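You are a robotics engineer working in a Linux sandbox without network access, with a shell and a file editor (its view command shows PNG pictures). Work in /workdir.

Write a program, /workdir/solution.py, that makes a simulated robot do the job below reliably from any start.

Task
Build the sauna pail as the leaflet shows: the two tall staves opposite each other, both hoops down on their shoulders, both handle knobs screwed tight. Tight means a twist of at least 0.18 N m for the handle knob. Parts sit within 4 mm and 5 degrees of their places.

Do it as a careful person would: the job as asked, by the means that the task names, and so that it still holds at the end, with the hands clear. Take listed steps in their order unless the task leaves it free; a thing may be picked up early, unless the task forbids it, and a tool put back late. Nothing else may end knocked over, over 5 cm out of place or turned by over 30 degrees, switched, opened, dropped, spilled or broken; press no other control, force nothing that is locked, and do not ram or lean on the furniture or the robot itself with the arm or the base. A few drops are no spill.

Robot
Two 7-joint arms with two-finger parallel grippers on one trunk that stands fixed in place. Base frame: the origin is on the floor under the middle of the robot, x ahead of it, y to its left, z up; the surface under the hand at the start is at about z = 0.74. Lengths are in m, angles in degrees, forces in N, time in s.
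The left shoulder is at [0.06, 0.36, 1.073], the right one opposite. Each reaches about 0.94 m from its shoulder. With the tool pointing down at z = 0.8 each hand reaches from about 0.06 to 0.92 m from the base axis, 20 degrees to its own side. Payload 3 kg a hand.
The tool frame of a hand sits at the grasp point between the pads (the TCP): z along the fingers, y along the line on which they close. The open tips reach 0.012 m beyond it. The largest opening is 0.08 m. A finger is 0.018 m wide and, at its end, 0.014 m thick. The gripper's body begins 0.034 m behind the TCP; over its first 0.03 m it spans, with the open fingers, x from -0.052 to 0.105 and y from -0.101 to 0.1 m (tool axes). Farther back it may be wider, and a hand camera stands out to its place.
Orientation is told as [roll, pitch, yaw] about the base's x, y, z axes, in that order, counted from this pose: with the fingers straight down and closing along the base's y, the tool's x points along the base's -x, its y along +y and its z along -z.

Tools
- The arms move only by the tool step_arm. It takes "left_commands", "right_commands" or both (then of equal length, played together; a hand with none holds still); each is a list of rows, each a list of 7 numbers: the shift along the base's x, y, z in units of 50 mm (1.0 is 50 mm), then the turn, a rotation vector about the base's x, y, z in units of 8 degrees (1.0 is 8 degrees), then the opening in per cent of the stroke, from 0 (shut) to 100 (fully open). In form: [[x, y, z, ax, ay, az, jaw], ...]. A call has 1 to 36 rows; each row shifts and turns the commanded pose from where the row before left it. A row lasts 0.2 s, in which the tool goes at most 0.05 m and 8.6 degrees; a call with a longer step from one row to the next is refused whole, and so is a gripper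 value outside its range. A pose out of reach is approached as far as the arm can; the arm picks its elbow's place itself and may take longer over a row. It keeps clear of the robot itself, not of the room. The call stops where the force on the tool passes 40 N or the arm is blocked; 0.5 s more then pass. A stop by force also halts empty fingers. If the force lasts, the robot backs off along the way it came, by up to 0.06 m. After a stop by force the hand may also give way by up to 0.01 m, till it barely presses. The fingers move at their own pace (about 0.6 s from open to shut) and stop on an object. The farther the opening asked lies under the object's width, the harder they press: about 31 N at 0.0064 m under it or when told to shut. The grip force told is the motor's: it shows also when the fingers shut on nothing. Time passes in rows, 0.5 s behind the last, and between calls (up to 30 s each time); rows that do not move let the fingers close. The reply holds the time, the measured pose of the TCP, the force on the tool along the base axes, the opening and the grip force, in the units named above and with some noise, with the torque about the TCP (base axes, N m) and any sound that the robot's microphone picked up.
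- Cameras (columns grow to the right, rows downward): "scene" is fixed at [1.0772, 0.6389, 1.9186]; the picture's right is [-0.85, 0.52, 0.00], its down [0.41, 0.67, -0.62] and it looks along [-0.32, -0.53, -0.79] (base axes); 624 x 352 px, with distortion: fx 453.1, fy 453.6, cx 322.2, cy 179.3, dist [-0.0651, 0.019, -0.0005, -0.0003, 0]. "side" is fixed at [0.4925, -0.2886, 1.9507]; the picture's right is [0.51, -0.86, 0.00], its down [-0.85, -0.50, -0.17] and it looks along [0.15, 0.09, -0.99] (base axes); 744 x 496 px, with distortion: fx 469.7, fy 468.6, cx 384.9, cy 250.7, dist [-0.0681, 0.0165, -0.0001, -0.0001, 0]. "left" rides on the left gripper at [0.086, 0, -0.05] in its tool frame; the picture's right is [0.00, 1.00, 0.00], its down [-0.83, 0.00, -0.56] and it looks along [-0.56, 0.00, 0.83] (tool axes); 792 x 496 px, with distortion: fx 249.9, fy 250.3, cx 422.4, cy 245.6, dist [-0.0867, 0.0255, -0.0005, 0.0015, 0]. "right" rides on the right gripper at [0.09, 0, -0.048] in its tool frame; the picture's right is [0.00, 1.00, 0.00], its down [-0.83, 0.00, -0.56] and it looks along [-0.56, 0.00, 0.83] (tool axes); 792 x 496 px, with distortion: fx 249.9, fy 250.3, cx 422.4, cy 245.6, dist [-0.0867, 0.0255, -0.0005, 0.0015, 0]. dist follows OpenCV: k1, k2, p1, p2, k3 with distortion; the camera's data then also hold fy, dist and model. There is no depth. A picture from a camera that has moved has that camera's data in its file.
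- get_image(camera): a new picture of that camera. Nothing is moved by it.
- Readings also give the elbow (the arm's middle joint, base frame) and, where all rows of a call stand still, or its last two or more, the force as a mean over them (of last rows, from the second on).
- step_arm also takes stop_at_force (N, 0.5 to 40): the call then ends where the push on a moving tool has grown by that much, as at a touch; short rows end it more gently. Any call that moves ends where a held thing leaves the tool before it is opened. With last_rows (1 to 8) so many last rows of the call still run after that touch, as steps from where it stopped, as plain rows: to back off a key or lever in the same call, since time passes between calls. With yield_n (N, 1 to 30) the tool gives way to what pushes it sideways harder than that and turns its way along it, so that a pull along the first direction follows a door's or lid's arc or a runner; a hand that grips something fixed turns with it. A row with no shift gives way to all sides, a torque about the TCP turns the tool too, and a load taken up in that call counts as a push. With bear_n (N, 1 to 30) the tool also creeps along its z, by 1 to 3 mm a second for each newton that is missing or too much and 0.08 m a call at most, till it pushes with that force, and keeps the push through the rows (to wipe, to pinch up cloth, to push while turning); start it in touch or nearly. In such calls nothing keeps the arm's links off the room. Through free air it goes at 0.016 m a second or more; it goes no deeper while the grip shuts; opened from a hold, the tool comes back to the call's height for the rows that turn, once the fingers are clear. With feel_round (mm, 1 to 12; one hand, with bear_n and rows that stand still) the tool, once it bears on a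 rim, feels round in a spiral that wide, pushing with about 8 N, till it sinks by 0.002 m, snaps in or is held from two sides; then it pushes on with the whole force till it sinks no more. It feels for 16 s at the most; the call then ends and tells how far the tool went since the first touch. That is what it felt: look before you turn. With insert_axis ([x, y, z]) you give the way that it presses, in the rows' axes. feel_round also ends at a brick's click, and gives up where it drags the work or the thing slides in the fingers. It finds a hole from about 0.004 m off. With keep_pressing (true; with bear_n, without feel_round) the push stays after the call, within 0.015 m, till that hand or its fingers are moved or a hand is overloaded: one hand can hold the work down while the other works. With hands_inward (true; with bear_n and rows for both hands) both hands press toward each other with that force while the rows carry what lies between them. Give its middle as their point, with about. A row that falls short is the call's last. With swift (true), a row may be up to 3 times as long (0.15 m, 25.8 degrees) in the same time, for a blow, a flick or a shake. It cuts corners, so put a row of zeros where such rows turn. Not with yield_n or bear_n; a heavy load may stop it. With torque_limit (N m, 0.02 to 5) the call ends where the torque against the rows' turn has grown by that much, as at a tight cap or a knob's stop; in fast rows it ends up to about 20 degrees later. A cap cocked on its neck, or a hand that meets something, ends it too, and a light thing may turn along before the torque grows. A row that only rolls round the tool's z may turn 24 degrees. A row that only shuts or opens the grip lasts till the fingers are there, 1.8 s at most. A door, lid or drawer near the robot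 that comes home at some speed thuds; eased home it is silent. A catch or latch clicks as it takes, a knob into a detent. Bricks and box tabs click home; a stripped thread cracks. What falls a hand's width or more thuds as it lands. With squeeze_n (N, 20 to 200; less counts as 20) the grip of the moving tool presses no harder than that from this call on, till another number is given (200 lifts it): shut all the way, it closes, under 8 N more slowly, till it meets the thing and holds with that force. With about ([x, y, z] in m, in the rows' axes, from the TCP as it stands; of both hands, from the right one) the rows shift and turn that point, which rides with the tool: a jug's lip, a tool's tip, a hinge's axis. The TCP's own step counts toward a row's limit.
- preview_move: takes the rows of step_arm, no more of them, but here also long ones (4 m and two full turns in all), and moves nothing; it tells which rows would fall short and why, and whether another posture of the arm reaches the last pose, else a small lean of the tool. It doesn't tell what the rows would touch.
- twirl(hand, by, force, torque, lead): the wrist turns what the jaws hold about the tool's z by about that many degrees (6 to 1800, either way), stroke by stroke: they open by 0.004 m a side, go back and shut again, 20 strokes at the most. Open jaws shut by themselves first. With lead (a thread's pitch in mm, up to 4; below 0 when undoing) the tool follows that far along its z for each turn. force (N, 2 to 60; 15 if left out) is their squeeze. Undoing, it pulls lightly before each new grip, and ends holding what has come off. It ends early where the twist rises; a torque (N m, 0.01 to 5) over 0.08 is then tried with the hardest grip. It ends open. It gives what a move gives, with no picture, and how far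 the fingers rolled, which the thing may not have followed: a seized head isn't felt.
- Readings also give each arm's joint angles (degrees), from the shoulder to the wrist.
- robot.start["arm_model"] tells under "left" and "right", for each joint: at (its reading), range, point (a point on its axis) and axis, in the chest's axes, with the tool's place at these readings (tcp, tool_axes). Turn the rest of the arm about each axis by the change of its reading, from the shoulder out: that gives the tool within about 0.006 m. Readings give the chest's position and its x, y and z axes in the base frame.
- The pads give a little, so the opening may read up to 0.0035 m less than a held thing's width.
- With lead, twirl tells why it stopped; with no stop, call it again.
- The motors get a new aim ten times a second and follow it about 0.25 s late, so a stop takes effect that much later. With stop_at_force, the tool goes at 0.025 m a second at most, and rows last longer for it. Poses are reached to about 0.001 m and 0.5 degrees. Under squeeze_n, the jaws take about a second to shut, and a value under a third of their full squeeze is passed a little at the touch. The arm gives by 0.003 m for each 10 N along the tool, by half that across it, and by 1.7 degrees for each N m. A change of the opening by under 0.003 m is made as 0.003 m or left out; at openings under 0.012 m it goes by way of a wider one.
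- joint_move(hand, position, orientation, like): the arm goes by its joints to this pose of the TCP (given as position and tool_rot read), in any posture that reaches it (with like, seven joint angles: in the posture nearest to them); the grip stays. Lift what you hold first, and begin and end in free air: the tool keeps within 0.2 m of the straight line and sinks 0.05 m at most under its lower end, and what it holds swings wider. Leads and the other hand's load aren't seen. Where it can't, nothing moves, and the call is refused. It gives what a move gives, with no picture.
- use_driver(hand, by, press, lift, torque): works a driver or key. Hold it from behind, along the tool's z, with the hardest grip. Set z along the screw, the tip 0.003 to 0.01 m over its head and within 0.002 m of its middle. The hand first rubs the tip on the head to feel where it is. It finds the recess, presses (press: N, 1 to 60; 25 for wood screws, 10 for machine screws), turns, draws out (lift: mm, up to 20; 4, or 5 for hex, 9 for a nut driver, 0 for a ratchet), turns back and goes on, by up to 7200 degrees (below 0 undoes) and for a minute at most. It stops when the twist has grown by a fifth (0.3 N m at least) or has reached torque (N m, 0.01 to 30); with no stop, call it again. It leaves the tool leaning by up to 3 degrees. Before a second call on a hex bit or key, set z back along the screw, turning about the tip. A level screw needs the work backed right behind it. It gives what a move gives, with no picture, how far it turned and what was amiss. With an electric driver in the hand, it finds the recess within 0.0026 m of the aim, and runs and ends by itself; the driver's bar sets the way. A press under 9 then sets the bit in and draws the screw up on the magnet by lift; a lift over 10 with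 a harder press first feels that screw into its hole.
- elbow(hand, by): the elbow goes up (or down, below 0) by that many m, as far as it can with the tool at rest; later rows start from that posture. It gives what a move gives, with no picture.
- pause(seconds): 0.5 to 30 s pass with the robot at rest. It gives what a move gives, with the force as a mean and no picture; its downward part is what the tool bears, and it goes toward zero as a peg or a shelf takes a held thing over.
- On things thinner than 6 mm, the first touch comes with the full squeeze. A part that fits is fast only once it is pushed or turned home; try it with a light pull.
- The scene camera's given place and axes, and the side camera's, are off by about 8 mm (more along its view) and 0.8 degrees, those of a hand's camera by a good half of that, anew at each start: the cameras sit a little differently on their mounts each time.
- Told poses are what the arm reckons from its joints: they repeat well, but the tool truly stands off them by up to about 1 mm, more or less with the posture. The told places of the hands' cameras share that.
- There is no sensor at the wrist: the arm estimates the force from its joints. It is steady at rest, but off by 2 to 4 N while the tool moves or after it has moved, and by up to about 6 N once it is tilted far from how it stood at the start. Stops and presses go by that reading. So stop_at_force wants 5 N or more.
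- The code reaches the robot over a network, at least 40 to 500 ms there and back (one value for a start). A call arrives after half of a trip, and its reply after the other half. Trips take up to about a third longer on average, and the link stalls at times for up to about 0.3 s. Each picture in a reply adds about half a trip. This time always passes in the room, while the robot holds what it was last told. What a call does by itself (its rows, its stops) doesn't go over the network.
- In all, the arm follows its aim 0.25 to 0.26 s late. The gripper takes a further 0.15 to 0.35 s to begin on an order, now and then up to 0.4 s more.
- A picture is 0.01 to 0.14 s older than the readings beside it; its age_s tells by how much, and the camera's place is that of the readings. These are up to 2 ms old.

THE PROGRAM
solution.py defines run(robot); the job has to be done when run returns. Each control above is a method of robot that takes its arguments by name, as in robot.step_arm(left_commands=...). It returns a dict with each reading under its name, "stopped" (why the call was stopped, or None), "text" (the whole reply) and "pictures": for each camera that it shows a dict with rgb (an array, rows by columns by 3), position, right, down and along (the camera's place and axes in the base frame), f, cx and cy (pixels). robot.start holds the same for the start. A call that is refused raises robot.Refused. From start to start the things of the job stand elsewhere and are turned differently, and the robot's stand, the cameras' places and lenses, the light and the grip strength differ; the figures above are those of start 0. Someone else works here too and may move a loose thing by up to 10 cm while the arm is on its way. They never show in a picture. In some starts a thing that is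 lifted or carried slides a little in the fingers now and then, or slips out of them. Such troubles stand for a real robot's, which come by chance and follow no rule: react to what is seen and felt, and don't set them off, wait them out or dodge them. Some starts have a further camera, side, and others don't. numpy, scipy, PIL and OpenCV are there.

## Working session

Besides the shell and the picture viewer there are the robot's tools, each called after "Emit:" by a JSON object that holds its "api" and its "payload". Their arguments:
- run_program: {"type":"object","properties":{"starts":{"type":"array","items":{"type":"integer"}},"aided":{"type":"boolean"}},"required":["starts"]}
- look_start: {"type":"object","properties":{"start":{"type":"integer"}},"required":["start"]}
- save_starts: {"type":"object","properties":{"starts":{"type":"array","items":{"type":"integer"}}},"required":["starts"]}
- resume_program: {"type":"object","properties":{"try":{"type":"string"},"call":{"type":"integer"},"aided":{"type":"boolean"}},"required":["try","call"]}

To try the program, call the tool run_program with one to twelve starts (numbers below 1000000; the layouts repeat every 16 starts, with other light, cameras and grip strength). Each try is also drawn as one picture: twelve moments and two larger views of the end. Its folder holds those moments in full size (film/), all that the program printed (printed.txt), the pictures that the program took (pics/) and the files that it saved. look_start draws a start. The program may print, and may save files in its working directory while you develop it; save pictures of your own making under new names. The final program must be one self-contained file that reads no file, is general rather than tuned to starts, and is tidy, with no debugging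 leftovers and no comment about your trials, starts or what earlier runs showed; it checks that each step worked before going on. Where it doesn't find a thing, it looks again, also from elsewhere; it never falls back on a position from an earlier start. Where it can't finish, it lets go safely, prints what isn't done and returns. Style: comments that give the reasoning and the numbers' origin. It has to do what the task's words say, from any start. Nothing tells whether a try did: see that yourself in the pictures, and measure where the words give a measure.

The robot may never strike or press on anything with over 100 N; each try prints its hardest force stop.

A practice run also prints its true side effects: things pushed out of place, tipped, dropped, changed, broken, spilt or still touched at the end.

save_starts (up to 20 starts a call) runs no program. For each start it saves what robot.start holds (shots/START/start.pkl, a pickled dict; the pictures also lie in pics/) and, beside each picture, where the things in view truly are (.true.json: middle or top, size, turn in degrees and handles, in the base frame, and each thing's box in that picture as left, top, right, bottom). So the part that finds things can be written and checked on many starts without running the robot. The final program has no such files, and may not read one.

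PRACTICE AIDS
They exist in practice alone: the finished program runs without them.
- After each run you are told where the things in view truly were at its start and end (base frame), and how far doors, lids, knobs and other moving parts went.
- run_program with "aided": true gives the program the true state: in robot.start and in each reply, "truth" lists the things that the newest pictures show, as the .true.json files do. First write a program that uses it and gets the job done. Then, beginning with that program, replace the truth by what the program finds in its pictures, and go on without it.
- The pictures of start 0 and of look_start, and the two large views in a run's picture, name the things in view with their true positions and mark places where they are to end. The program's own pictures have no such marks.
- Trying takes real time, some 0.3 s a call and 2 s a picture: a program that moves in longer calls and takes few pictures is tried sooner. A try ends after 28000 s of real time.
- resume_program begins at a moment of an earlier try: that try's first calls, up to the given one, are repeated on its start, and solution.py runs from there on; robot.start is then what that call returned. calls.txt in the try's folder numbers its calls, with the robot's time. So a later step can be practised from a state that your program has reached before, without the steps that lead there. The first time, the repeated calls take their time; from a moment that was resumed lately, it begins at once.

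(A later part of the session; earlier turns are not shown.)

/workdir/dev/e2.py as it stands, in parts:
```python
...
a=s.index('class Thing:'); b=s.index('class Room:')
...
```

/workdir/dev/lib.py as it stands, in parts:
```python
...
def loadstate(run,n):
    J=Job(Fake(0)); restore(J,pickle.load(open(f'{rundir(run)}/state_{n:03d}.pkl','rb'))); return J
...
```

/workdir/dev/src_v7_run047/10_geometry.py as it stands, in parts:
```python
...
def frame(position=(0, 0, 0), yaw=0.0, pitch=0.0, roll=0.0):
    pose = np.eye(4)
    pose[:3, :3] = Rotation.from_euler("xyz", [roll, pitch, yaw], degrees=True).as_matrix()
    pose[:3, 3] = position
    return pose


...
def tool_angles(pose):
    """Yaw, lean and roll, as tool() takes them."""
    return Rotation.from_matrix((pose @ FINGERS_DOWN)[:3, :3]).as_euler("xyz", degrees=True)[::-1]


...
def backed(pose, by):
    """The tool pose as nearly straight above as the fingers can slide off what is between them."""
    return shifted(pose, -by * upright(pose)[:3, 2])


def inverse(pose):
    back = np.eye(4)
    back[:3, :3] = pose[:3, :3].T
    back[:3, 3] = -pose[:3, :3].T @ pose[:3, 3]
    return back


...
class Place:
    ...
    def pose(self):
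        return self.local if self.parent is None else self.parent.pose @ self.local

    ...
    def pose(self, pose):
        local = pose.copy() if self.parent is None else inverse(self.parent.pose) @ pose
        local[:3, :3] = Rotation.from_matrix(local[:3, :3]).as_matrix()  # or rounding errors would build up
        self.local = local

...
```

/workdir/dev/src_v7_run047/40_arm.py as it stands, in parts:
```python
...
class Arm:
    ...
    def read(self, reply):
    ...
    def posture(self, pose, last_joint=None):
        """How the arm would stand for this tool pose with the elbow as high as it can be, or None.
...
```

```bash
cd /workdir && cat dev/lg.sh; dev/lg.sh 047_start46 | sed -n '/STATE 83 /,/STATE 105/p' | cut -c1-190; dev/lg.sh 047_start46 | sed -n '/STATE 310 insert/,/STATE 333/p' | cut -c1-190 | tail -14
```

```text
#!/bin/bash
# lg.sh [run] : compact log
d=/workdir/runs/$1; [ -d "$d" ] || d=$(ls -d /workdir/runs/${1:-}* | tail -1)
sed -e "s/\(left\|right\) joints allow a turn about the tool's z of: \[[-0-9., ]*\]\( | \)\?//g; s/stops so far: [0-9]*, the hardest at [0-9]* N\( | \)\?//" $d/log.txt | grep -v -e '^ *$' -e get_image -e '^ *stopped in row' | sed -e 's/np.float64//g; s/step_arm //; s/ stop=None//; s/ M=\[[^]]*\]//; s/ {} / /; s/array//g; s/  */ /g; s/stopped in row/row/; s/ (\(left\|right\) hand)//; s/the force on the tool changed by.*/TOUCH/; s/; the commanded pose.*//; s/{.stop_at_force.: 8}/touch/; s/ q=\[[^]]*\]//; s/\[ /[/g; s/ \]/]/g'
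 > STATE 83 next_stave 
 > STATE 83 rescue short stave
 > PICK right short stave [753.3 -7.8 758.9] yaw -59.6 tilt 94.0 [121. -10. 0.] [0.003 0. -0.01]
#84 t=284.0 right rows=36 p=[0.7599, -0.0173, 1.011] r=[-0.2, -10.1, 120.7] F=[-0.4, -0.5, -0.4] w=0.0429 g=0.0
#85 t=285.0 right rows=1 p=[0.76, -0.0173, 1.0103] r=[-0.1, -10.1, 120.6] F=[0.5, 1.1, -0.9] w=0.0429 g=0.1
#86 t=289.6 right rows=19 p=[0.7585, -0.0164, 0.7991] r=[0.1, -10.2, 121.1] F=[0.1, 1.1, -2.2] w=0.0429 g=0.0
 > arrived [0.2 -0.1 0.5] [-0.1 -0.2 -0.2] posture (-102, 1, (0.698), ([0.35, -0.23, 1.13])) elbow [0.37 -0.26 1.12]
 > track short stave ok 0.79 n=77 moved [0.1 -0.7 -0.4] [-0.1 0.1 0.] -> short stave [754.1 -7.7 758.8] yaw -59.8 tilt 94.0
#88 t=293.3 right rows=9 p=[0.7594, -0.0176, 0.76] r=[-0.2, -10.0, 120.8] F=[-2.2, 0.1, 5.3] w=0.0431 g=13.9
#89 t=294.5 right rows=2 p=[0.7584, -0.0178, 0.7559] r=[0.2, -9.9, 120.8] F=[0.1, 0.3, -1.1] w=0.026 g=32.2 stop=row 2: the held thing left the tool
#90 t=296.7 right rows=7 p=[0.7593, -0.0162, 0.8064] r=[0.2, -9.9, 120.8] F=[1.0, -0.1, -0.1] w=0.026 g=32.0
 > follow short stave FAILED 0.22 n=19 0.0 in hand [0. 0. 0.] [0. 0. 0.]
 > TROUBLE the short stave has slid in the fingers
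 > STATE 91 put_back 
#92 t=300.3 right rows=3 p=[0.7578, -0.0178, 0.7863] r=[-0.1, -10.1, 120.8] F=[1.1, 0.8, -1.1] w=0.026 g=31.9
 > arrived [0.6 2. -0.2] [0.2 -0.1 0.1] posture (-102, 1, (0.7), ([0.36, -0.23, 1.12])) elbow [0.37 -0.26 1.12]
 > follow short stave FAILED 0.17 n=19 0.0 in hand [0. 0. 0.] [0. 0. 0.]
#94 t=304.6 right rows=9 touch p=[0.7591, -0.0178, 0.7547] r=[-0.1, -10.1, 121.3] F=[0.8, 0.5, -0.3] w=0.026 g=31.8
#95 t=306.0 right rows=2 p=[0.7591, -0.0179, 0.7548] r=[-0.1, -10.0, 121.3] F=[0.4, 0.5, 0.0] w=0.0429 g=0.1
#96 t=308.0 right rows=6 p=[0.7591, -0.0182, 0.7949] r=[-0.1, -10.0, 121.3] F=[-1.3, 1.3, -1.1] w=0.0429 g=0.1
 > track short stave ok 0.86 n=78 moved [-0.3 0.2 9.8] [1.9 0. 0.2] -> short stave [7.489e+02 6.000e-01 7.584e+02] yaw -62.2 tilt 94.1
 > STATE 97 next_stave 
 > STATE 97 rescue short stave
 > PICK right short stave [7.489e+02 6.000e-01 7.584e+02] yaw -62.2 tilt 94.1 [119. -10. 0.] [0.003 0. -0.01]
#98 t=324.2 right rows=3 p=[0.7527, -0.0104, 0.7987] r=[-0.1, -10.0, 118.9] F=[-0.2, 1.6, -1.2] w=0.0429 g=0.1
 > arrived [1.6 2. 0.2] [0.2 -0.1 0.1] posture (-100, 0, (0.696), ([0.35, -0.22, 1.13])) elbow [0.37 -0.26 1.13]
 > track short stave ok 0.94 n=86 moved [0.5 -0.2 0.6] [-0.1 0.1 0.] -> short stave [748.8 1.2 757.8] yaw -62.4 tilt 94.1
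#100 t=327.9 right rows=9 p=[0.7544, -0.0083, 0.7603] r=[0.2, -10.0, 118.8] F=[-2.7, 0.7, 7.1] w=0.0429 g=14.7
#101 t=329.2 right rows=2 p=[0.7555, -0.008, 0.7662] r=[-0.1, -10.1, 118.8] F=[-2.1, 1.5, 13.7] w=0.0396 g=29.9
 > TROUBLE the short stave is not in the fingers
 > STATE 101 locate 
#102 t=331.6 right rows=2 p=[0.7559, -0.0076, 0.7685] r=[-0.3, -10.2, 118.8] F=[0.3, -0.2, -1.7] w=0.0429 g=0.1
#103 t=340.0 right rows=36 p=[0.705, -0.0234, 1.0253] r=[0.6, -0.1, 2.4] F=[-0.6, 1.3, -2.1] w=0.0429 g=0.0
#104 t=341.2 right rows=2 p=[0.7038, -0.0234, 1.0262] r=[0.5, 0.6, 0.1] F=[-0.5, -0.1, -1.1] w=0.0429 g=0.0
#105 t=342.8 right rows=4 p=[0.7013, -0.0247, 1.013] r=[0.5, 0.6, 0.1] F=[0.0, 0.3, -0.6] w=0.0429 g=0.1
 > TROUBLE the right arm fell short
 > STATE 105 locate 
#325 t=1061.1 left rows=14 p=[0.7247, 0.0563, 0.8511] r=[-0.1, 0.0, -89.9] F=[-1.4, -0.1, 2.1] w=0.0609 g=0.1
 > arrived [0.1 -1. 0.9] [0.1 -0. -0.1] posture (-66, 1, (0.644), ([0.32, 0.24, 1.23])) elbow [0.32 0.24 1.23]
 > search True 0.95 n=318 short stave [722.4 5.1 757.] yaw -92.2 tilt 93.9 mid [726. 57. 749.] xup -1.0
 > search False 0.95 n=318 short stave [722.4 5.1 757.] yaw -92.2 tilt 93.9 mid [726. 57. 749.] xup -1.0
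#327 t=1071.6 left rows=36 p=[0.7276, 0.1051, 1.0079] r=[0.0, 22.5, 71.8] F=[-0.6, -0.9, 1.0] w=0.0609 g=0.0
#328 t=1073.2 left rows=4 p=[0.7277, 0.109, 1.0083] r=[-0.1, 24.7, 86.8] F=[0.4, -0.2, -0.5] w=0.0609 g=0.0
#329 t=1077.8 left rows=19 p=[0.729, 0.1093, 0.7971] r=[-0.1, 24.7, 87.2] F=[-0.6, -0.1, 0.1] w=0.0609 g=0.0
 > arrived [0.1 0.4 0.8] [-0. -0. -0.2] posture (76, 1, (0.618), ([0.34, 0.27, 1.22])) elbow [0.33 0.24 1.22]
#330 t=1080.4 left rows=9 p=[0.7293, 0.1094, 0.7568] r=[-0.6, 24.9, 86.1] F=[-0.3, -1.9, 0.9] w=0.0609 g=0.2
#331 t=1082.0 left rows=2 p=[0.7295, 0.1094, 0.7565] r=[-0.6, 24.9, 86.1] F=[-1.0, -0.5, 0.0] w=0.042 g=32.1
#332 t=1084.2 left rows=7 p=[0.7288, 0.1095, 0.8055] r=[0.1, 25.0, 86.5] F=[-0.2, -0.4, -1.9] w=0.0418 g=31.0
 > follow short stave ok 0.98 n=82 5.6 in hand [1.7 0.7 -1.1] [-1.7 0.6 -1.2]
 > TROUBLE the left arm does not reach so far
 > STATE 333 put_back 
```

```bash
cd /workdir && cat dev/src/30_vision.py; cat dev/lib.py
```

```text
# ------------------------------------------------------------------ vision
# Things are found roughly by their colour against the blue table, then exactly by laying their
# model's outline on the edges in the pictures.

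class View:
    """One picture of a hand's camera."""

    def __init__(self, picture, arm):
        self.arm, self.lens = arm, picture
        self.told, self.tool = camera_pose(picture), arm.pose
        self.hand = [Thing("hand", shape, pose) for shape, pose in arm.hand_bodies(arm.pose, arm.width)]
        self.rgb = cv2.GaussianBlur(picture["rgb"].astype(np.float32), (0, 0), 0.7)
        self.carved = None

    @property
    def pose(self):
        return self.told @ self.arm.mount

    def project(self, points):
        """Pixels (column, row) of points in the base frame, by OpenCV's lens model."""
        local = carry(inverse(self.pose), points)
        x, y = np.moveaxis(np.clip(local[..., :2] / np.maximum(local[..., 2:], 1e-3), -3, 3), -1, 0)
        k1, k2, p1, p2, k3 = self.lens["dist"]
        r2 = x * x + y * y
        gain = 1 + r2 * (k1 + r2 * (k2 + r2 * k3))
        return np.stack([self.lens["f"] * (x * gain + 2 * p1 * x * y + p2 * (r2 + 2 * x * x)) + self.lens["cx"],
                         self.lens["fy"] * (y * gain + 2 * p2 * x * y + p1 * (r2 + 2 * y * y)) + self.lens["cy"]], -1)

    def shows(self, points):
        """Which points are in the picture, short of its border and of the gripper's body, which
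        fills the last tenth of the rows."""
        pixels = self.project(points)
        rows, columns = self.rgb.shape[:2]
        ahead = carry(inverse(self.pose), points)[..., 2] > 0.02
        return ahead & (pixels > 6).all(axis=-1) & (pixels < (columns - 6, rows - 6)).all(axis=-1)

    def outline(self, group, things):
        """The visible samples of the group's outlines and hole rims: point, tangent, outward
        direction, and what lies beyond (TABLE_BEYOND...)."""
        eye, found = self.pose[:3, 3], []
        for thing in group:
            shape, pose = thing.shape, self.pose_of(thing)
            rays = shape.points - carry(inverse(pose), eye)
            front = [(rays * side).sum(axis=1) < 0 for side in (shape.one, shape.two)]
            keep = np.where(shape.hole, front[0], front[0] != front[1])
            outward = unit(np.cross(shape.tangents, rays))
            outward *= np.sign((outward * (shape.one + shape.two)).sum(axis=1))[:, None]
            outward[shape.hole] = shape.two[shape.hole]
            kind = np.where(shape.hole, HOLE_BEYOND, LIGHT_BEYOND if shape is LINER else TABLE_BEYOND)
            found.append(np.c_[carry(pose, shape.points), shape.tangents @ pose[:3, :3].T, outward @ pose[:3, :3].T, kind][keep])
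        found = np.vstack(found)
        found = found[self.shows(found[:, :3])]
        # Rays that pass beside a sample tell whether it is hidden and what it stands against, then
        # whether it borders on a mere crack, and last whether it only just peeps out from behind something.
        others = [t for t in things if t not in group]
        for among, aside, least in ((things, 0.0006, 0.006), (things, 0.0025, 0.006), (others, -0.002, -0.001)):
            room = Room([Thing(t.name, t.shape, self.pose_of(t)) for t in among] + self.hand)
            rays, hole = found[:, :3] + aside * found[:, 6:9] - eye, found[:, 9] == HOLE_BEYOND
            beyond = (room.first_hit(eye, rays) - 1) * np.linalg.norm(rays, axis=1)
            if aside > 0:
                landing = eye[:2] + rays[:, :2] * (TABLE - eye[2]) / np.minimum(rays[:, 2:], -1e-6)
                free = np.isinf(beyond) & ((landing > TABLE_TOP[0]) & (landing < TABLE_TOP[1])).all(axis=1)
                found[~(free | hole), 9] = THING_BEYOND
            found = found[beyond > np.where(hole, -0.001, least)]
        # An edge that is seen end on gets no more say than the pixels that it covers.
        found = found[np.unique(self.project(found[:, :3]) // 2, axis=0, return_index=True)[1]]
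        return found[:, :3], found[:, 3:6], found[:, 6:9], found[:, 9].astype(int)

    def pose_of(self, thing):
        """Where a thing is in this picture: a held one has moved on with the hand since."""
        return self.tool @ thing.local if thing.parent is self.arm else thing.pose

    def edges(self, points, tangents, outward, kind, reach):
        """Seeks the edge within `reach` across each sample. Gives how far off it lies (px), how
        the sample's pixel follows its point (px per m), and the edge's contrast."""
        pixels = self.project(points)
        along = unit(self.project(points + 1e-4 * tangents) - pixels)
        across = np.c_[-along[:, 1], along[:, 0]]
        slope = np.stack([((self.project(points + step) - pixels) * across).sum(axis=1)
                          for step in 1e-4 * np.eye(3)], axis=1) / 1e-4
        sense = np.sign((slope * outward).sum(axis=1))[:, None]
        across, slope = across * sense, slope * sense
        step = np.maximum(np.linalg.norm(slope, axis=1) * reach, 2.0) / 10
        offsets = step[:, None] * np.arange(-11, 12)
        half = np.maximum(step, 1.0)[:, None]
        inner, outer = (sample(self.rgb, pixels[:, None] + (offsets + s * half)[..., None] * across[:, None])
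                        for s in (-1, 1))
        change = outer - inner
        # From wood to the table the colour turns bluer, which it doesn't to a shaded face.
        # A hole is simply darker, and whatever lies round the black liner is lighter or bluer.
        light = np.linalg.norm(inner[..., ::2], axis=2).mean(axis=1, keepdims=True) + 10
        bluer = (outer[..., 2] * inner[..., 0] - inner[..., 2] * outer[..., 0]) / light + 0.1 * change[..., 2]
        contrast = np.choose(kind[:, None], [bluer, -0.5 * change[..., 0], 0.3 * np.linalg.norm(change, axis=2),
                                             change.mean(axis=2) + np.abs(change[..., 2] - change[..., 0])])
        middle = contrast[:, 1:-1]
        peaks = (middle >= contrast[:, :-2]) & (middle > contrast[:, 2:])
        best = np.argmax(peaks * middle * np.exp(-0.005 * np.arange(-10, 11) ** 2), axis=1)
        each = np.arange(len(best))
        a, b, c = (contrast[each, best + k] for k in range(3))
        off = step * (best - 10 + np.clip(0.5 * (a - c) / np.minimum(a - 2 * b + c, -1e-6), -0.5, 0.5))
        return off, slope, b * peaks[each, best]

    def materials(self):
        """Per pixel, from 0 to 1: not the table (or hidden by the hand), wood or copper, black."""
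        if self.carved is None:
            # The table is the bluest thing at its height; its colour takes out the camera's cast.
            spots = np.dstack([GRID, np.full(GRID.shape[:2], TABLE)])[::8, ::8]
            red, _, blue = sample(self.rgb, self.project(spots))[self.shows(spots)].T + 5
            ratio = np.percentile(blue / red, 80)
            light = np.median(blue[blue / red > 0.95 * ratio])
            red, blue = self.rgb[..., 0] * ratio / 1.36, self.rgb[..., 2]
            hue = (blue - red) / (blue + red + 20)  # 0.14 on the table, 0 on grey, under -0.15 on wood
            warm, dark = np.clip((-0.06 - hue) / 0.1, 0, 1), np.clip((0.55 - blue / light) / 0.15, 0, 1)
            solid, black = np.maximum(np.clip((0.08 - hue) / 0.05, 0, 1), dark), dark * (1 - warm)
            self.carved = cv2.dilate(np.dstack([solid, warm, black]).astype(np.float32), np.ones((3, 3)))
            for part in self.hand:
                corners = carry(part.pose, part.shape.skin)
                self.paint(self.carved, corners[self.shows(corners)], (1, 0, 0), 7)
        return self.carved

    def paint(self, image, corners, colour, margin):
        """Fills the convex outline of the corners, and so many pixels round it."""
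        if self.shows(corners).any():
            hull = cv2.convexHull(self.project(corners).astype(np.int32))
            cv2.fillConvexPoly(image, hull, colour)
            cv2.polylines(image, [hull], True, colour, 2 * margin + 1)

    def surprise(self, things):
        """Per pixel: 1 where wood shows, -2 where something else does, 0 where these things or the hand are."""
        like = 3 * self.materials()[..., WARM] - 2
        for thing in things + self.hand:
            for solid in thing.shape.solids:
                self.paint(like, carry(thing.pose, solid), 0, 1)
        return like

    def ledges(self, stave, things):
        """How many more of the visible points on a stave's ledges have an edge on them than have none."""
        one, two = np.repeat(carry(stave.pose, LEDGES[stave.shape]), 3, axis=0).transpose(1, 0, 2)
        points = one + (two - one) * np.resize([0.25, 0.5, 0.75], (len(one), 1))
        rays = points - self.pose[:3, 3]
        beyond = (Room(things + self.hand).first_hit(self.pose[:3, 3], rays) - 1) * np.linalg.norm(rays, axis=1)
        contrast = self.edges(points, unit(two - one), stave.pose[:3, 2], np.array([THING_BEYOND]), 0.0015)[2]
        faint = (0.6 * FAINT) ** 2  # two faces of the same wood differ less than two things do
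        return ((contrast ** 2 - faint) / (contrast ** 2 + faint))[self.shows(points) & (beyond > -0.001)].sum()


TABLE_BEYOND, HOLE_BEYOND, THING_BEYOND, LIGHT_BEYOND = range(4)
WARM, BLACK = 1, 2
FAINT = 5.0  # grey levels; the cameras' grain stays under this


def camera_pose(picture):
    pose = frame(picture["position"])
    pose[:3, :3] = Rotation.from_matrix(np.array([picture[k] for k in ("right", "down", "along")]).T).as_matrix()
    return pose


def sample(image, pixels, outside=0):
    pixels = pixels.astype(np.float32)
    return cv2.remap(image, pixels[..., 0], pixels[..., 1], cv2.INTER_LINEAR, borderValue=outside)


def spread(shift, turn):
    """How far a pose may be off, as one standard deviation: three shifts in mm, three turns in degrees."""
    return np.r_[np.array(shift) / 1000, np.radians(turn)]


STANDING = spread((10, 10, 0.5), (0.1, 0.1, 10))
ROLLING = spread((10, 10, 0.5), (15, 0.1, 10))
MOUNT = spread((8, 8, 8), (0.5, 0.5, 0.5))  # after the robot's description


def fit(thing, views, things, freedom=STANDING, reach=0.004, pivot=None, calibrate=False):
    """Moves the thing, with what rests on it, till its outline lies on the pictures' edges. It turns
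    about the pivot, or else its own origin. With `calibrate` the camera's mount is fitted too."""
    group = [t for t in things if thing in (t, t.parent)]
    if pivot is None:
        pivot = frame(thing.middle, bearing(thing.pose[:3, 2])) if thing.fallen else thing.pose
    scale = np.r_[ROLLING if thing.rolls else freedom, MOUNT if calibrate else []]
    total = np.zeros(len(scale))

    def levers(points, slope, about):
        return np.c_[slope @ about[:3, :3], np.cross(points - about[:3, 3], slope) @ about[:3, :3]]

    for now in np.geomspace(reach, 0.001, 3 + int(reach / 0.002)):
        rows, offs, weights, widths = [], [], [], []
        for view in views:
            points, tangents, outward, kind = view.outline(group, things)
            if len(points):
                off, slope, contrast = view.edges(points, tangents, outward, kind, now)
                rows.append(np.c_[levers(points, slope, pivot), -levers(points, slope, view.pose)][:, :len(scale)])
                offs.append(off)
                weights.append(np.clip(contrast / FAINT - 1, 0, 1) * np.where(kind == THING_BEYOND, 0.4, 1))
                widths.append(np.maximum(0.5, np.linalg.norm(slope, axis=1) * now / 4))
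        if not rows:
            return
        rows, offs, weights, widths = (np.concatenate(a) for a in (rows, offs, weights, widths))
        rows = rows * scale
        # Neighbouring samples share their errors: all count as no more than 80 independent ones.
        weights = weights * min(1, 80 * len(views) / (weights.sum() + 1e-9))
        step = np.zeros(len(scale))
        for _ in range(12):
            weighted = rows.T * (weights / (widths ** 2 + (offs - rows @ step) ** 2))  # Cauchy's weights
            step = np.linalg.solve(weighted @ rows + np.eye(len(scale)), weighted @ offs - total)
        total += step
        step = step * scale
        thing.pose = pivot @ twist(step[:6]) @ inverse(pivot) @ thing.pose
        pivot = pivot @ twist(step[:6])
        if calibrate:
            views[0].arm.mount = views[0].arm.mount @ twist(step[6:])


def match(group, views, things):
    """The share of the group's visible outline that has an edge on it, and the number of samples.
    Edges against other things count less, as they may be faint, or be the other thing's."""
    good = count = 0
    for view in views:
        points, tangents, outward, kind = view.outline(group, things)
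        if len(points):
            off, slope, contrast = view.edges(points, tangents, outward, kind, 0.002)
            found = (np.abs(off) < np.maximum(1.5, 0.0012 * np.linalg.norm(slope, axis=1))) & (contrast > 1.5 * FAINT)
            weights = np.where(kind == THING_BEYOND, 0.25, 1)
            good += weights @ found
            count += weights.sum()
    return good / max(count, 1), count


CELL = 0.002
GRID = np.stack(np.meshgrid(np.arange(0.35, 1.1, CELL), np.arange(-0.85, 0.55, CELL), indexing="ij"), axis=-1)


def filled(views, points, material):
    """For each point, how surely no picture shows the table through it, and how surely it is then
    filled by that material."""
    solid, like = 1.0, 0.0
    for view in views:
        values = sample(view.materials(), np.where(view.shows(points)[..., None], view.project(points), -9), (1, 0, 0))
        solid, like = np.minimum(solid, values[..., 0]), np.maximum(like, values[..., material])
    return solid, solid * like


def bare_table(views, things):
    """The cells of GRID that have nothing on them but these things, and lie 12 mm from all else."""
    points = np.dstack([GRID, np.full(GRID.shape[:2], TABLE)])
    bare = (filled(views, points, WARM)[0] < 0.5) | inside(things, points + 0.002 * UP, 0.012)
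    bare = cv2.morphologyEx(bare.astype(np.uint8), cv2.MORPH_CLOSE, np.ones((15, 15)))  # what they hide
    return cv2.erode(bare, np.ones((13, 13)), borderValue=0)


def candidates(group, views, material, yaws, others, count=4):
    """The likeliest poses of a group on the table, as it would stand if turned by one of the yaws
    and shifted. Two level cuts through it are matched against what the pictures leave filled."""
    origin = group[0].position * (1, 1, 0)
    corners = np.vstack([carry(t.pose, t.shape.corners) for t in group]) - origin
    size = int(np.linalg.norm(corners[:, :2], axis=1).max() / CELL) + 9
    patch = CELL * (np.moveaxis(np.indices((2 * size + 1,) * 2), 0, -1) - size)
    shadow = np.zeros(patch.shape[:2], np.uint8)
    for thing in group:
        for solid in thing.shape.solids:
            cells = np.round((carry(thing.pose, solid) - origin)[:, 1::-1] / CELL + size).astype(np.int32)
            cv2.fillConvexPoly(shadow, cv2.convexHull(cells), 1)
    away = cv2.distanceTransform(1 - shadow, cv2.DIST_L2, 3) * CELL
    ring = (away > 0.004) & (away < 0.014)
    scores, pairs = 0, []
    for share in (0.3, 0.9):
        z = TABLE + share * (corners[:, 2].max() - TABLE)
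        points = np.dstack([GRID, np.full(GRID.shape[:2], z)])
        cut = inside(group, np.dstack([patch, np.full(patch.shape[:2], z)]) + origin, 0.0012)
        solid, like = filled(views, points, material) * ~inside(others, points, 0.003)
        pairs += [(like, cut / cut.sum()), (solid, ring / -ring.sum())]
    for seen, template in pairs:
        turned = (cv2.warpAffine(template, cv2.getRotationMatrix2D((size, size), yaw, 1), template.shape) for yaw in yaws)
        scores = scores + np.array([cv2.filter2D(seen.astype(np.float32), -1, t) for t in turned])
    best, poses = scores.max(axis=0), []
    for _ in range(count):
        cell = np.unravel_index(best.argmax(), best.shape)
        if best[cell] < 0.2:  # a perfect match makes 2
            break
        poses.append(frame((*GRID[cell], 0), yaws[scores[:, cell[0], cell[1]].argmax()]) @ shifted(group[0].pose, -origin))
        best[np.linalg.norm(GRID - GRID[cell], axis=2) < 0.025] = 0
    return poses


def fallen_candidates(thing, views, others, top, count=6):
    """The likeliest poses of a thing that may lie or lean anyhow: where it accounts for most of what
    the others don't, as close as can be to what is under it. Random poses are tried against a
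    map of 4 mm cubes, and the best 60 are shaken ever more finely."""
    surprises, size = [view.surprise(others) for view in views], 2 * CELL
    ground = np.dstack([GRID, np.full(GRID.shape[:2], TABLE)])[::2, ::2]
    beyond = cv2.dilate(top, np.ones((13, 13)))[::2, ::2] == 0  # the leaflet has wood in its drawings
    layers, support = [], 0.0
    for z in np.arange(0, 0.24, size):
        points = ground + z * UP
        seen = np.mean([sample(surprise, view.project(points)) * view.shows(points) for view, surprise in zip(views, surprises)], axis=0)
        taken = inside(others, points, -0.002)
        support = np.where(taken, z, support)
        layers.append(np.where(taken | beyond, -2, seen - 6 * np.minimum(z - support, 0.03)))
    worth, random = np.dstack(layers), np.random.default_rng(0)
    middle = thing.shape.skin.mean(axis=0)
    body = random.choice(thing.shape.skin, 100) - middle
    radii = np.sqrt(body.var(axis=0).sum() - body.var(axis=0))  # of gyration, about its three axes

    def rate(turns, places):
        points = body @ turns.transpose(0, 2, 1) + places[:, None] - ground[0, 0]
        return map_coordinates(worth, points.T / size, order=1, mode="grid-constant", cval=-2).mean(axis=0)

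    spots = ground[0, 0] + size * np.transpose(np.unravel_index(np.argsort(-worth.ravel())[:300], worth.shape))
    turns = Rotation.from_quat(random.normal(size=(20000, 4))).as_matrix()
    places = random.choice(spots, len(turns)) - (turns @ random.choice(body, len(turns))[..., None])[..., 0]
    best = np.argsort(-rate(turns, places))[:60]
    for reach in np.geomspace(0.02, 0.0015, 50):
        shake = reach * random.normal(size=(60 * 30, 6)) * random.random((60 * 30, 1))
        shake[::30] = 0
        turns = np.repeat(turns[best], 30, axis=0) @ Rotation.from_rotvec(shake[:, 3:] / radii).as_matrix()
        places = np.repeat(places[best], 30, axis=0) + shake[:, :3]
        rates = rate(turns, places)
        best = 30 * np.arange(60) + rates.reshape(60, 30).argmax(axis=1)
    poses = []
    for k in sorted(best, key=lambda k: -rates[k]):
        pose = shifted(twist(np.r_[-turns[k] @ middle, Rotation.from_matrix(turns[k]).as_rotvec()]), places[k])
        if all(apart(pose, other)[0] > 0.01 or apart(pose, other)[1] > 15 for other in poses):
            poses.append(pose)
    return poses[:count]


def lying_poses(thing):
    """The ways in which a thing could lie flat where it is. A stave's direction shows from afar, a knob's doesn't."""
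    turns = bearing(thing.pose[:3, 2]) + np.arange(0, 360, 40 if thing.shape is KNOB else 180)
    poses = [frame(yaw=turn) @ rest for rest in RESTS[thing.shape] for turn in turns]
    return [shifted(pose, (thing.middle - carry(pose, thing.shape.middle)) * (1, 1, 0)) for pose in poses]


def flipped_poses(thing):
    """As it is, turned over, and end for end."""
    middle = thing.shape.middle
    return [thing.pose @ frame(middle, yaw, pitch) @ frame(-middle) for yaw in (0, 180) for pitch in (0, 180)]


def inside(things, points, margin):
    flat, found = points.reshape(-1, 3), np.zeros(points[..., 0].size, bool)
    for thing in things:
        local = carry(inverse(thing.pose), flat)
        near = ((local > thing.shape.low - margin) & (local < thing.shape.high + margin)).all(axis=1)
        if near.any():
            found[near] |= thing.shape.distance(local[near]) < margin
    return found.reshape(points.shape[:-1])
# dev only: load the sources and fake a robot for offline work
import glob, pickle, time, json
SRC=''.join(open(f).read() for f in sorted(glob.glob('/workdir/dev/src/*.py')))
exec(compile(SRC,'solution','exec'))
class Fake:
    def __init__(s,k): s.start=pickle.load(open(f'/workdir/shots/{k}/start.pkl','rb'))
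def oldview(arm,run,tag,width=0.08):
    p=list(pickle.load(open(f'{run}/{tag}.pkl','rb'))['pictures'].values())[0]
    arm.pose=camera_pose(p)@inverse(arm.camera); arm.width=width
    return View(p,arm)
def overlay(view,group,things,scale=2,crop=True):
    P,T,O,K=view.outline(group,things); im=cv2.resize(view.lens['rgb'],None,fx=scale,fy=scale,interpolation=cv2.INTER_CUBIC)
    if len(P):
        off,slope,c=view.edges(P,T,O,K,0.002); u=(view.project(P)+.5)*scale-.5
        ok=(np.abs(off)<np.maximum(1.5,0.0012*np.linalg.norm(slope,axis=1)))&(c>1.5*FAINT)
        for p,g,k in zip(u,ok,K): cv2.circle(im,(int(round(p[0])),int(round(p[1]))),1,((0,255,0) if k!=2 else (0,255,255)) if g else ((255,0,0) if k!=2 else (255,0,255)),-1)
    return np.ascontiguousarray(im[::-1,::-1])
def save(name,ims,ncol=2):
    H=max(i.shape[0] for i in ims); W=max(i.shape[1] for i in ims)
    ims=[np.pad(i,((0,H-i.shape[0]),(0,W-i.shape[1]),(0,0))) for i in ims]
    while len(ims)%ncol: ims.append(ims[0]*0)
    cv2.imwrite(f'/workdir/v/{name}.png',np.vstack([np.hstack(ims[i:i+ncol]) for i in range(0,len(ims),ncol)])[...,::-1])
def show(t): return f"{t.name} {np.round(t.position*1e3,1)} yaw {yaw_of(t.pose):.1f} tilt {tilt_of(t.pose):.1f}"
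_dbg=open('/workdir/dev/debug.py').read()
exec(_dbg[_dbg.index('SHAPES ='):_dbg.index('class Pick')]); exec(_dbg[_dbg.index('def plain'):_dbg.index('def checkpoint')]); exec(_dbg[_dbg.index('def delta'):_dbg.index('SHAPES =')])
def rundir(n): return glob.glob(f'/workdir/runs/{int(n):03d}_*')[0] if isinstance(n,int) else f'/workdir/runs/{n[0]:03d}_start{n[1]}'
def loadlook(run,n,job=None):
    d=pickle.load(open(f'{rundir(run)}/look_{n:03d}.pkl','rb')); d['lens']['rgb']=cv2.imdecode(d['lens']['rgb'],1)
    J=job or Job(Fake(0))
    if job is None: restore(J,d['state'])
    A=getattr(J,d['arm']); keep=A.pose,A.width; st=d['state']['A'][d['arm']]; A.pose,A.width=st['pose'][1],st['width'][1]
    v=View(d['lens'],A)
    if job is not None: A.pose,A.width=keep
    return J,v
def loadstate(run,n):
    J=Job(Fake(0)); restore(J,pickle.load(open(f'{rundir(run)}/state_{n:03d}.pkl','rb'))); return J
def looks(run): return sorted(int(f[-7:-4]) for f in glob.glob(rundir(run)+'/look_*.pkl'))
```

```bash
cd /workdir && cat > dev/t31.py <<'EOF'
exec(open('/workdir/dev/lib.py').read())
J=loadstate((47,46),333); a=J.left; seat=a.target; t=a.held
for name,local in (('seen',t.local),('planned',inverse(a.grip.pose))):
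    for z in (0,0.026,0.08,0.11,0.19):
        g=seat.pose@frame((0,0,z))@inverse(local); p=a.posture(g)
        print(name,z,np.round(g[:3,3],3),np.round(tool_angles(g)),p and (p.last_joint,round(p.swivel),round(p.stretch,3),p.supple))
g=seat.pose@a.grip.pose
for h in (0,.04,.08): 
    p=a.posture(backed(g,h)); print(np.round(backed(g,h)[:3,3],3),p and (p.last_joint,round(p.swivel),round(p.stretch,3)))
EOF
python dev/t31.py
```

```text
seen 0 [ 0.584 -0.     0.87 ] [  7. -68.  -1.] None
seen 0.026 [ 0.584 -0.     0.896] [  7. -68.  -1.] None
seen 0.08 [ 0.584 -0.     0.95 ] [  7. -68.  -1.] None
seen 0.11 [ 0.584 -0.     0.98 ] [  7. -68.  -1.] None
seen 0.19 [ 0.584 -0.     1.06 ] [  7. -68.  -1.] (np.float64(114.0), 53, np.float64(0.46), np.False_)
planned 0 [ 0.585 -0.001  0.872] [  4. -69.  -0.] (np.float64(8.0), 50, np.float64(0.515), np.False_)
planned 0.026 [ 0.585 -0.001  0.898] [  4. -69.  -0.] (np.float64(4.0), 48, np.float64(0.51), np.False_)
planned 0.08 [ 0.585 -0.001  0.952] [  4. -69.  -0.] (np.float64(-8.0), 46, np.float64(0.507), np.False_)
planned 0.11 [ 0.585 -0.001  0.982] [  4. -69.  -0.] (np.float64(16.0), 60, np.float64(0.472), np.False_)
planned 0.19 [ 5.850e-01 -1.000e-03  1.062e+00] [  4. -69.  -0.] (np.float64(114.0), 56, np.float64(0.458), np.False_)
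[ 0.585 -0.001  0.872] (np.float64(8.0), 50, np.float64(0.515))
[ 0.585 -0.001  0.912] (np.float64(2.0), 48, np.float64(0.507))
[ 0.585 -0.001  0.952] (np.float64(-8.0), 46, np.float64(0.507))
```

```bash
cd /workdir && for f in runs/0{29,30,35,36,47}_*/log.txt; do grep -H -A0 -B1 "TROUBLE.*not where it was" $f | grep -E "search True|TROUBLE" | sed -e 's/log.txt[-:]//; s/runs\///' | cut -c1-120; done | grep -v TROUBLE | awk '!s[$1 $7 $8]++'; echo; grep -h "GAVE UP" runs/0{30,35,36}_*/log.txt | cut -c1-90
```

```text
029_start0/  > search True 0.89 n=415 pail [ 739.3 -178.3  740. ] yaw 33.9 tilt 0.1
029_start11/  > search True 0.93 n=302 pail [ 722.5 -185.1  739.6] yaw 33.8 tilt 0.2
029_start6/  > search True 0.67 n=137 handle bar [ 556.3 -175.6  741.3] yaw 86.9 tilt 0.0
029_start9/  > search True 1.00 n=296 pail [ 744.9 -274.9  740.6] yaw -9.0 tilt 0.1
030_start16/  > search True 0.99 n=218 narrow hoop [ 837.9 -516.   741.1] yaw 89.3 tilt 0.1
030_start16/  > search True 0.90 n=304 pail [ 729.2 -181.   741.7] yaw 34.2 tilt 0.1
030_start17/  > search True 0.89 n=309 pail [ 728.3 -208.3  739.8] yaw 41.3 tilt 0.1
030_start18/  > search True 1.00 n=298 pail [ 827.7 -178.3  740.9] yaw 32.2 tilt 0.0
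030_start18/  > search True 0.90 n=134 liner [ 615.8 -572.2  740.4] yaw -11.4 tilt 0.0
030_start20/  > search True 0.91 n=226 narrow hoop [ 834.9 -423.3  741.1] yaw 89.2 tilt 0.0
030_start20/  > search True 0.81 n=306 pail [ 745.4 -231.1  741.6] yaw 16.8 tilt 0.3
030_start23/  > search True 0.87 n=132 liner [ 611.7 -549.1  740.3] yaw -10.2 tilt 0.0
030_start23/  > search True 0.81 n=302 pail [ 727.1 -204.4  741. ] yaw 14.3 tilt 0.4
030_start24/  > search True 0.98 n=221 wide hoop [853.   70.3 740.2] yaw 127.8 tilt 0.1
035_start25/  > search True 0.89 n=185 narrow hoop [ 784.8 -564.8  742. ] yaw 93.0 tilt 0.1
035_start25/  > search True 1.00 n=139 handle bar [ 716.2 -422.8  741.4] yaw 67.1 tilt 0.0
035_start29/  > search True 0.95 n=281 pail [ 719.8 -211.5  740.7] yaw 48.9 tilt 0.1
035_start30/  > search True 0.97 n=255 pail [ 692.  -269.2  741.5] yaw 22.3 tilt 0.1
035_start30/  > search True 0.97 n=402 rack [615.2 135.6 741.9] yaw -176.2 tilt 0.1
035_start30/  > search True 0.96 n=404 rack [615.4 135.6 742.5] yaw -176.2 tilt 0.2
035_start30/  > search True 0.97 n=403 rack [615.  135.6 742.4] yaw -176.2 tilt 0.2
035_start37/  > search True 0.95 n=297 pail [ 715.6 -218.5  740.6] yaw 33.2 tilt 0.1
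035_start37/  > search True 0.97 n=405 rack [618.4 128.2 740.8] yaw 174.1 tilt 0.0
035_start37/  > search True 0.97 n=410 rack [618.2 128.2 741. ] yaw 174.1 tilt 0.1
035_start37/  > search True 0.97 n=407 rack [618.1 128.1 741.1] yaw 174.0 tilt 0.1
036_start26/  > search True 1.00 n=281 pail [ 857.3 -217.9  741.6] yaw 46.6 tilt 0.0
036_start27/  > search True 0.99 n=205 wide hoop [910.3  53.4 740.4] yaw 113.4 tilt 0.1
036_start39/  > search True 1.00 n=129 handle bar [ 643.8 -182.8  740.2] yaw 102.6 tilt 0.0
036_start40/  > search True 0.93 n=57 second knob [ 572.2 -456.2  740.3] yaw 51.3 tilt 0.0
036_start42/  > search True 1.00 n=53 first knob [ 623.5 -441.9  740.4] yaw 17.6 tilt 0.0
036_start42/  > search True 1.00 n=251 pail [ 734.5 -220.9  740.8] yaw 45.2 tilt 0.0
036_start44/  > search True 0.85 n=489 pail [ 705.4 -265.8  739.7] yaw 1.4 tilt 0.2
036_start44/  > search True 0.89 n=130 liner [ 623.6 -549.8  739.8] yaw 0.3 tilt 0.1
047_start47/  > search True 1.00 n=52 first knob [ 644.2 -338.9  740.6] yaw -15.9 tilt 0.0
047_start50/  > search True 0.99 n=208 wide hoop [884.5  -1.2 740.6] yaw 91.8 tilt 0.0
047_start51/  > search True 0.99 n=135 handle bar [ 548.4 -432.1  740.7] yaw 90.3 tilt 0.0

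  > GAVE UP no clear way for the right arm route:877 < travel:880 < lower:1061 < put_back:
  > GAVE UP the pail is not where it was confirm:953 < find_knob:1513 < set_knob:1536 < at
  > GAVE UP the pail is not where it was confirm:953 < find_knob:1513 < set_knob:1536 < at
  > GAVE UP the rack is not where it was confirm:953 < lower:1064 < put_back:1576 < attemp
  > GAVE UP the pail is not where it was confirm:953 < find_knob:1513 < set_knob:1536 < at
  > GAVE UP the short stave is not to be found locate:1592 < attempt:1603
  > GAVE UP no clear way for the right arm route:877 < travel:880 < lower:1061 < put_back:
  > GAVE UP the first knob is out of reach fetch:1433 < start_knob:1476 < set_knob:1529 < 
  > GAVE UP the tall stave is not to be found locate:1592 < attempt:1603
  > GAVE UP the second knob is not to be found locate:1689 < attempt:1700
  > GAVE UP the rack is not where it was confirm:1038 < lower:1156 < put_back:1673 < attem
  > GAVE UP the right arm fell short move:832 < go:835 < lower:1168 < put_back:1673 < atte
  > GAVE UP the rack is not where it was confirm:1038 < lower:1156 < put_back:1673 < attem
  > GAVE UP the liner is not to be found locate:1719 < attempt:1730
  > GAVE UP the first knob is not to be found locate:1719 < attempt:1730
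  > GAVE UP the second knob is out of reach fetch:1561 < start_knob:1604 < set_knob:1657 <
```

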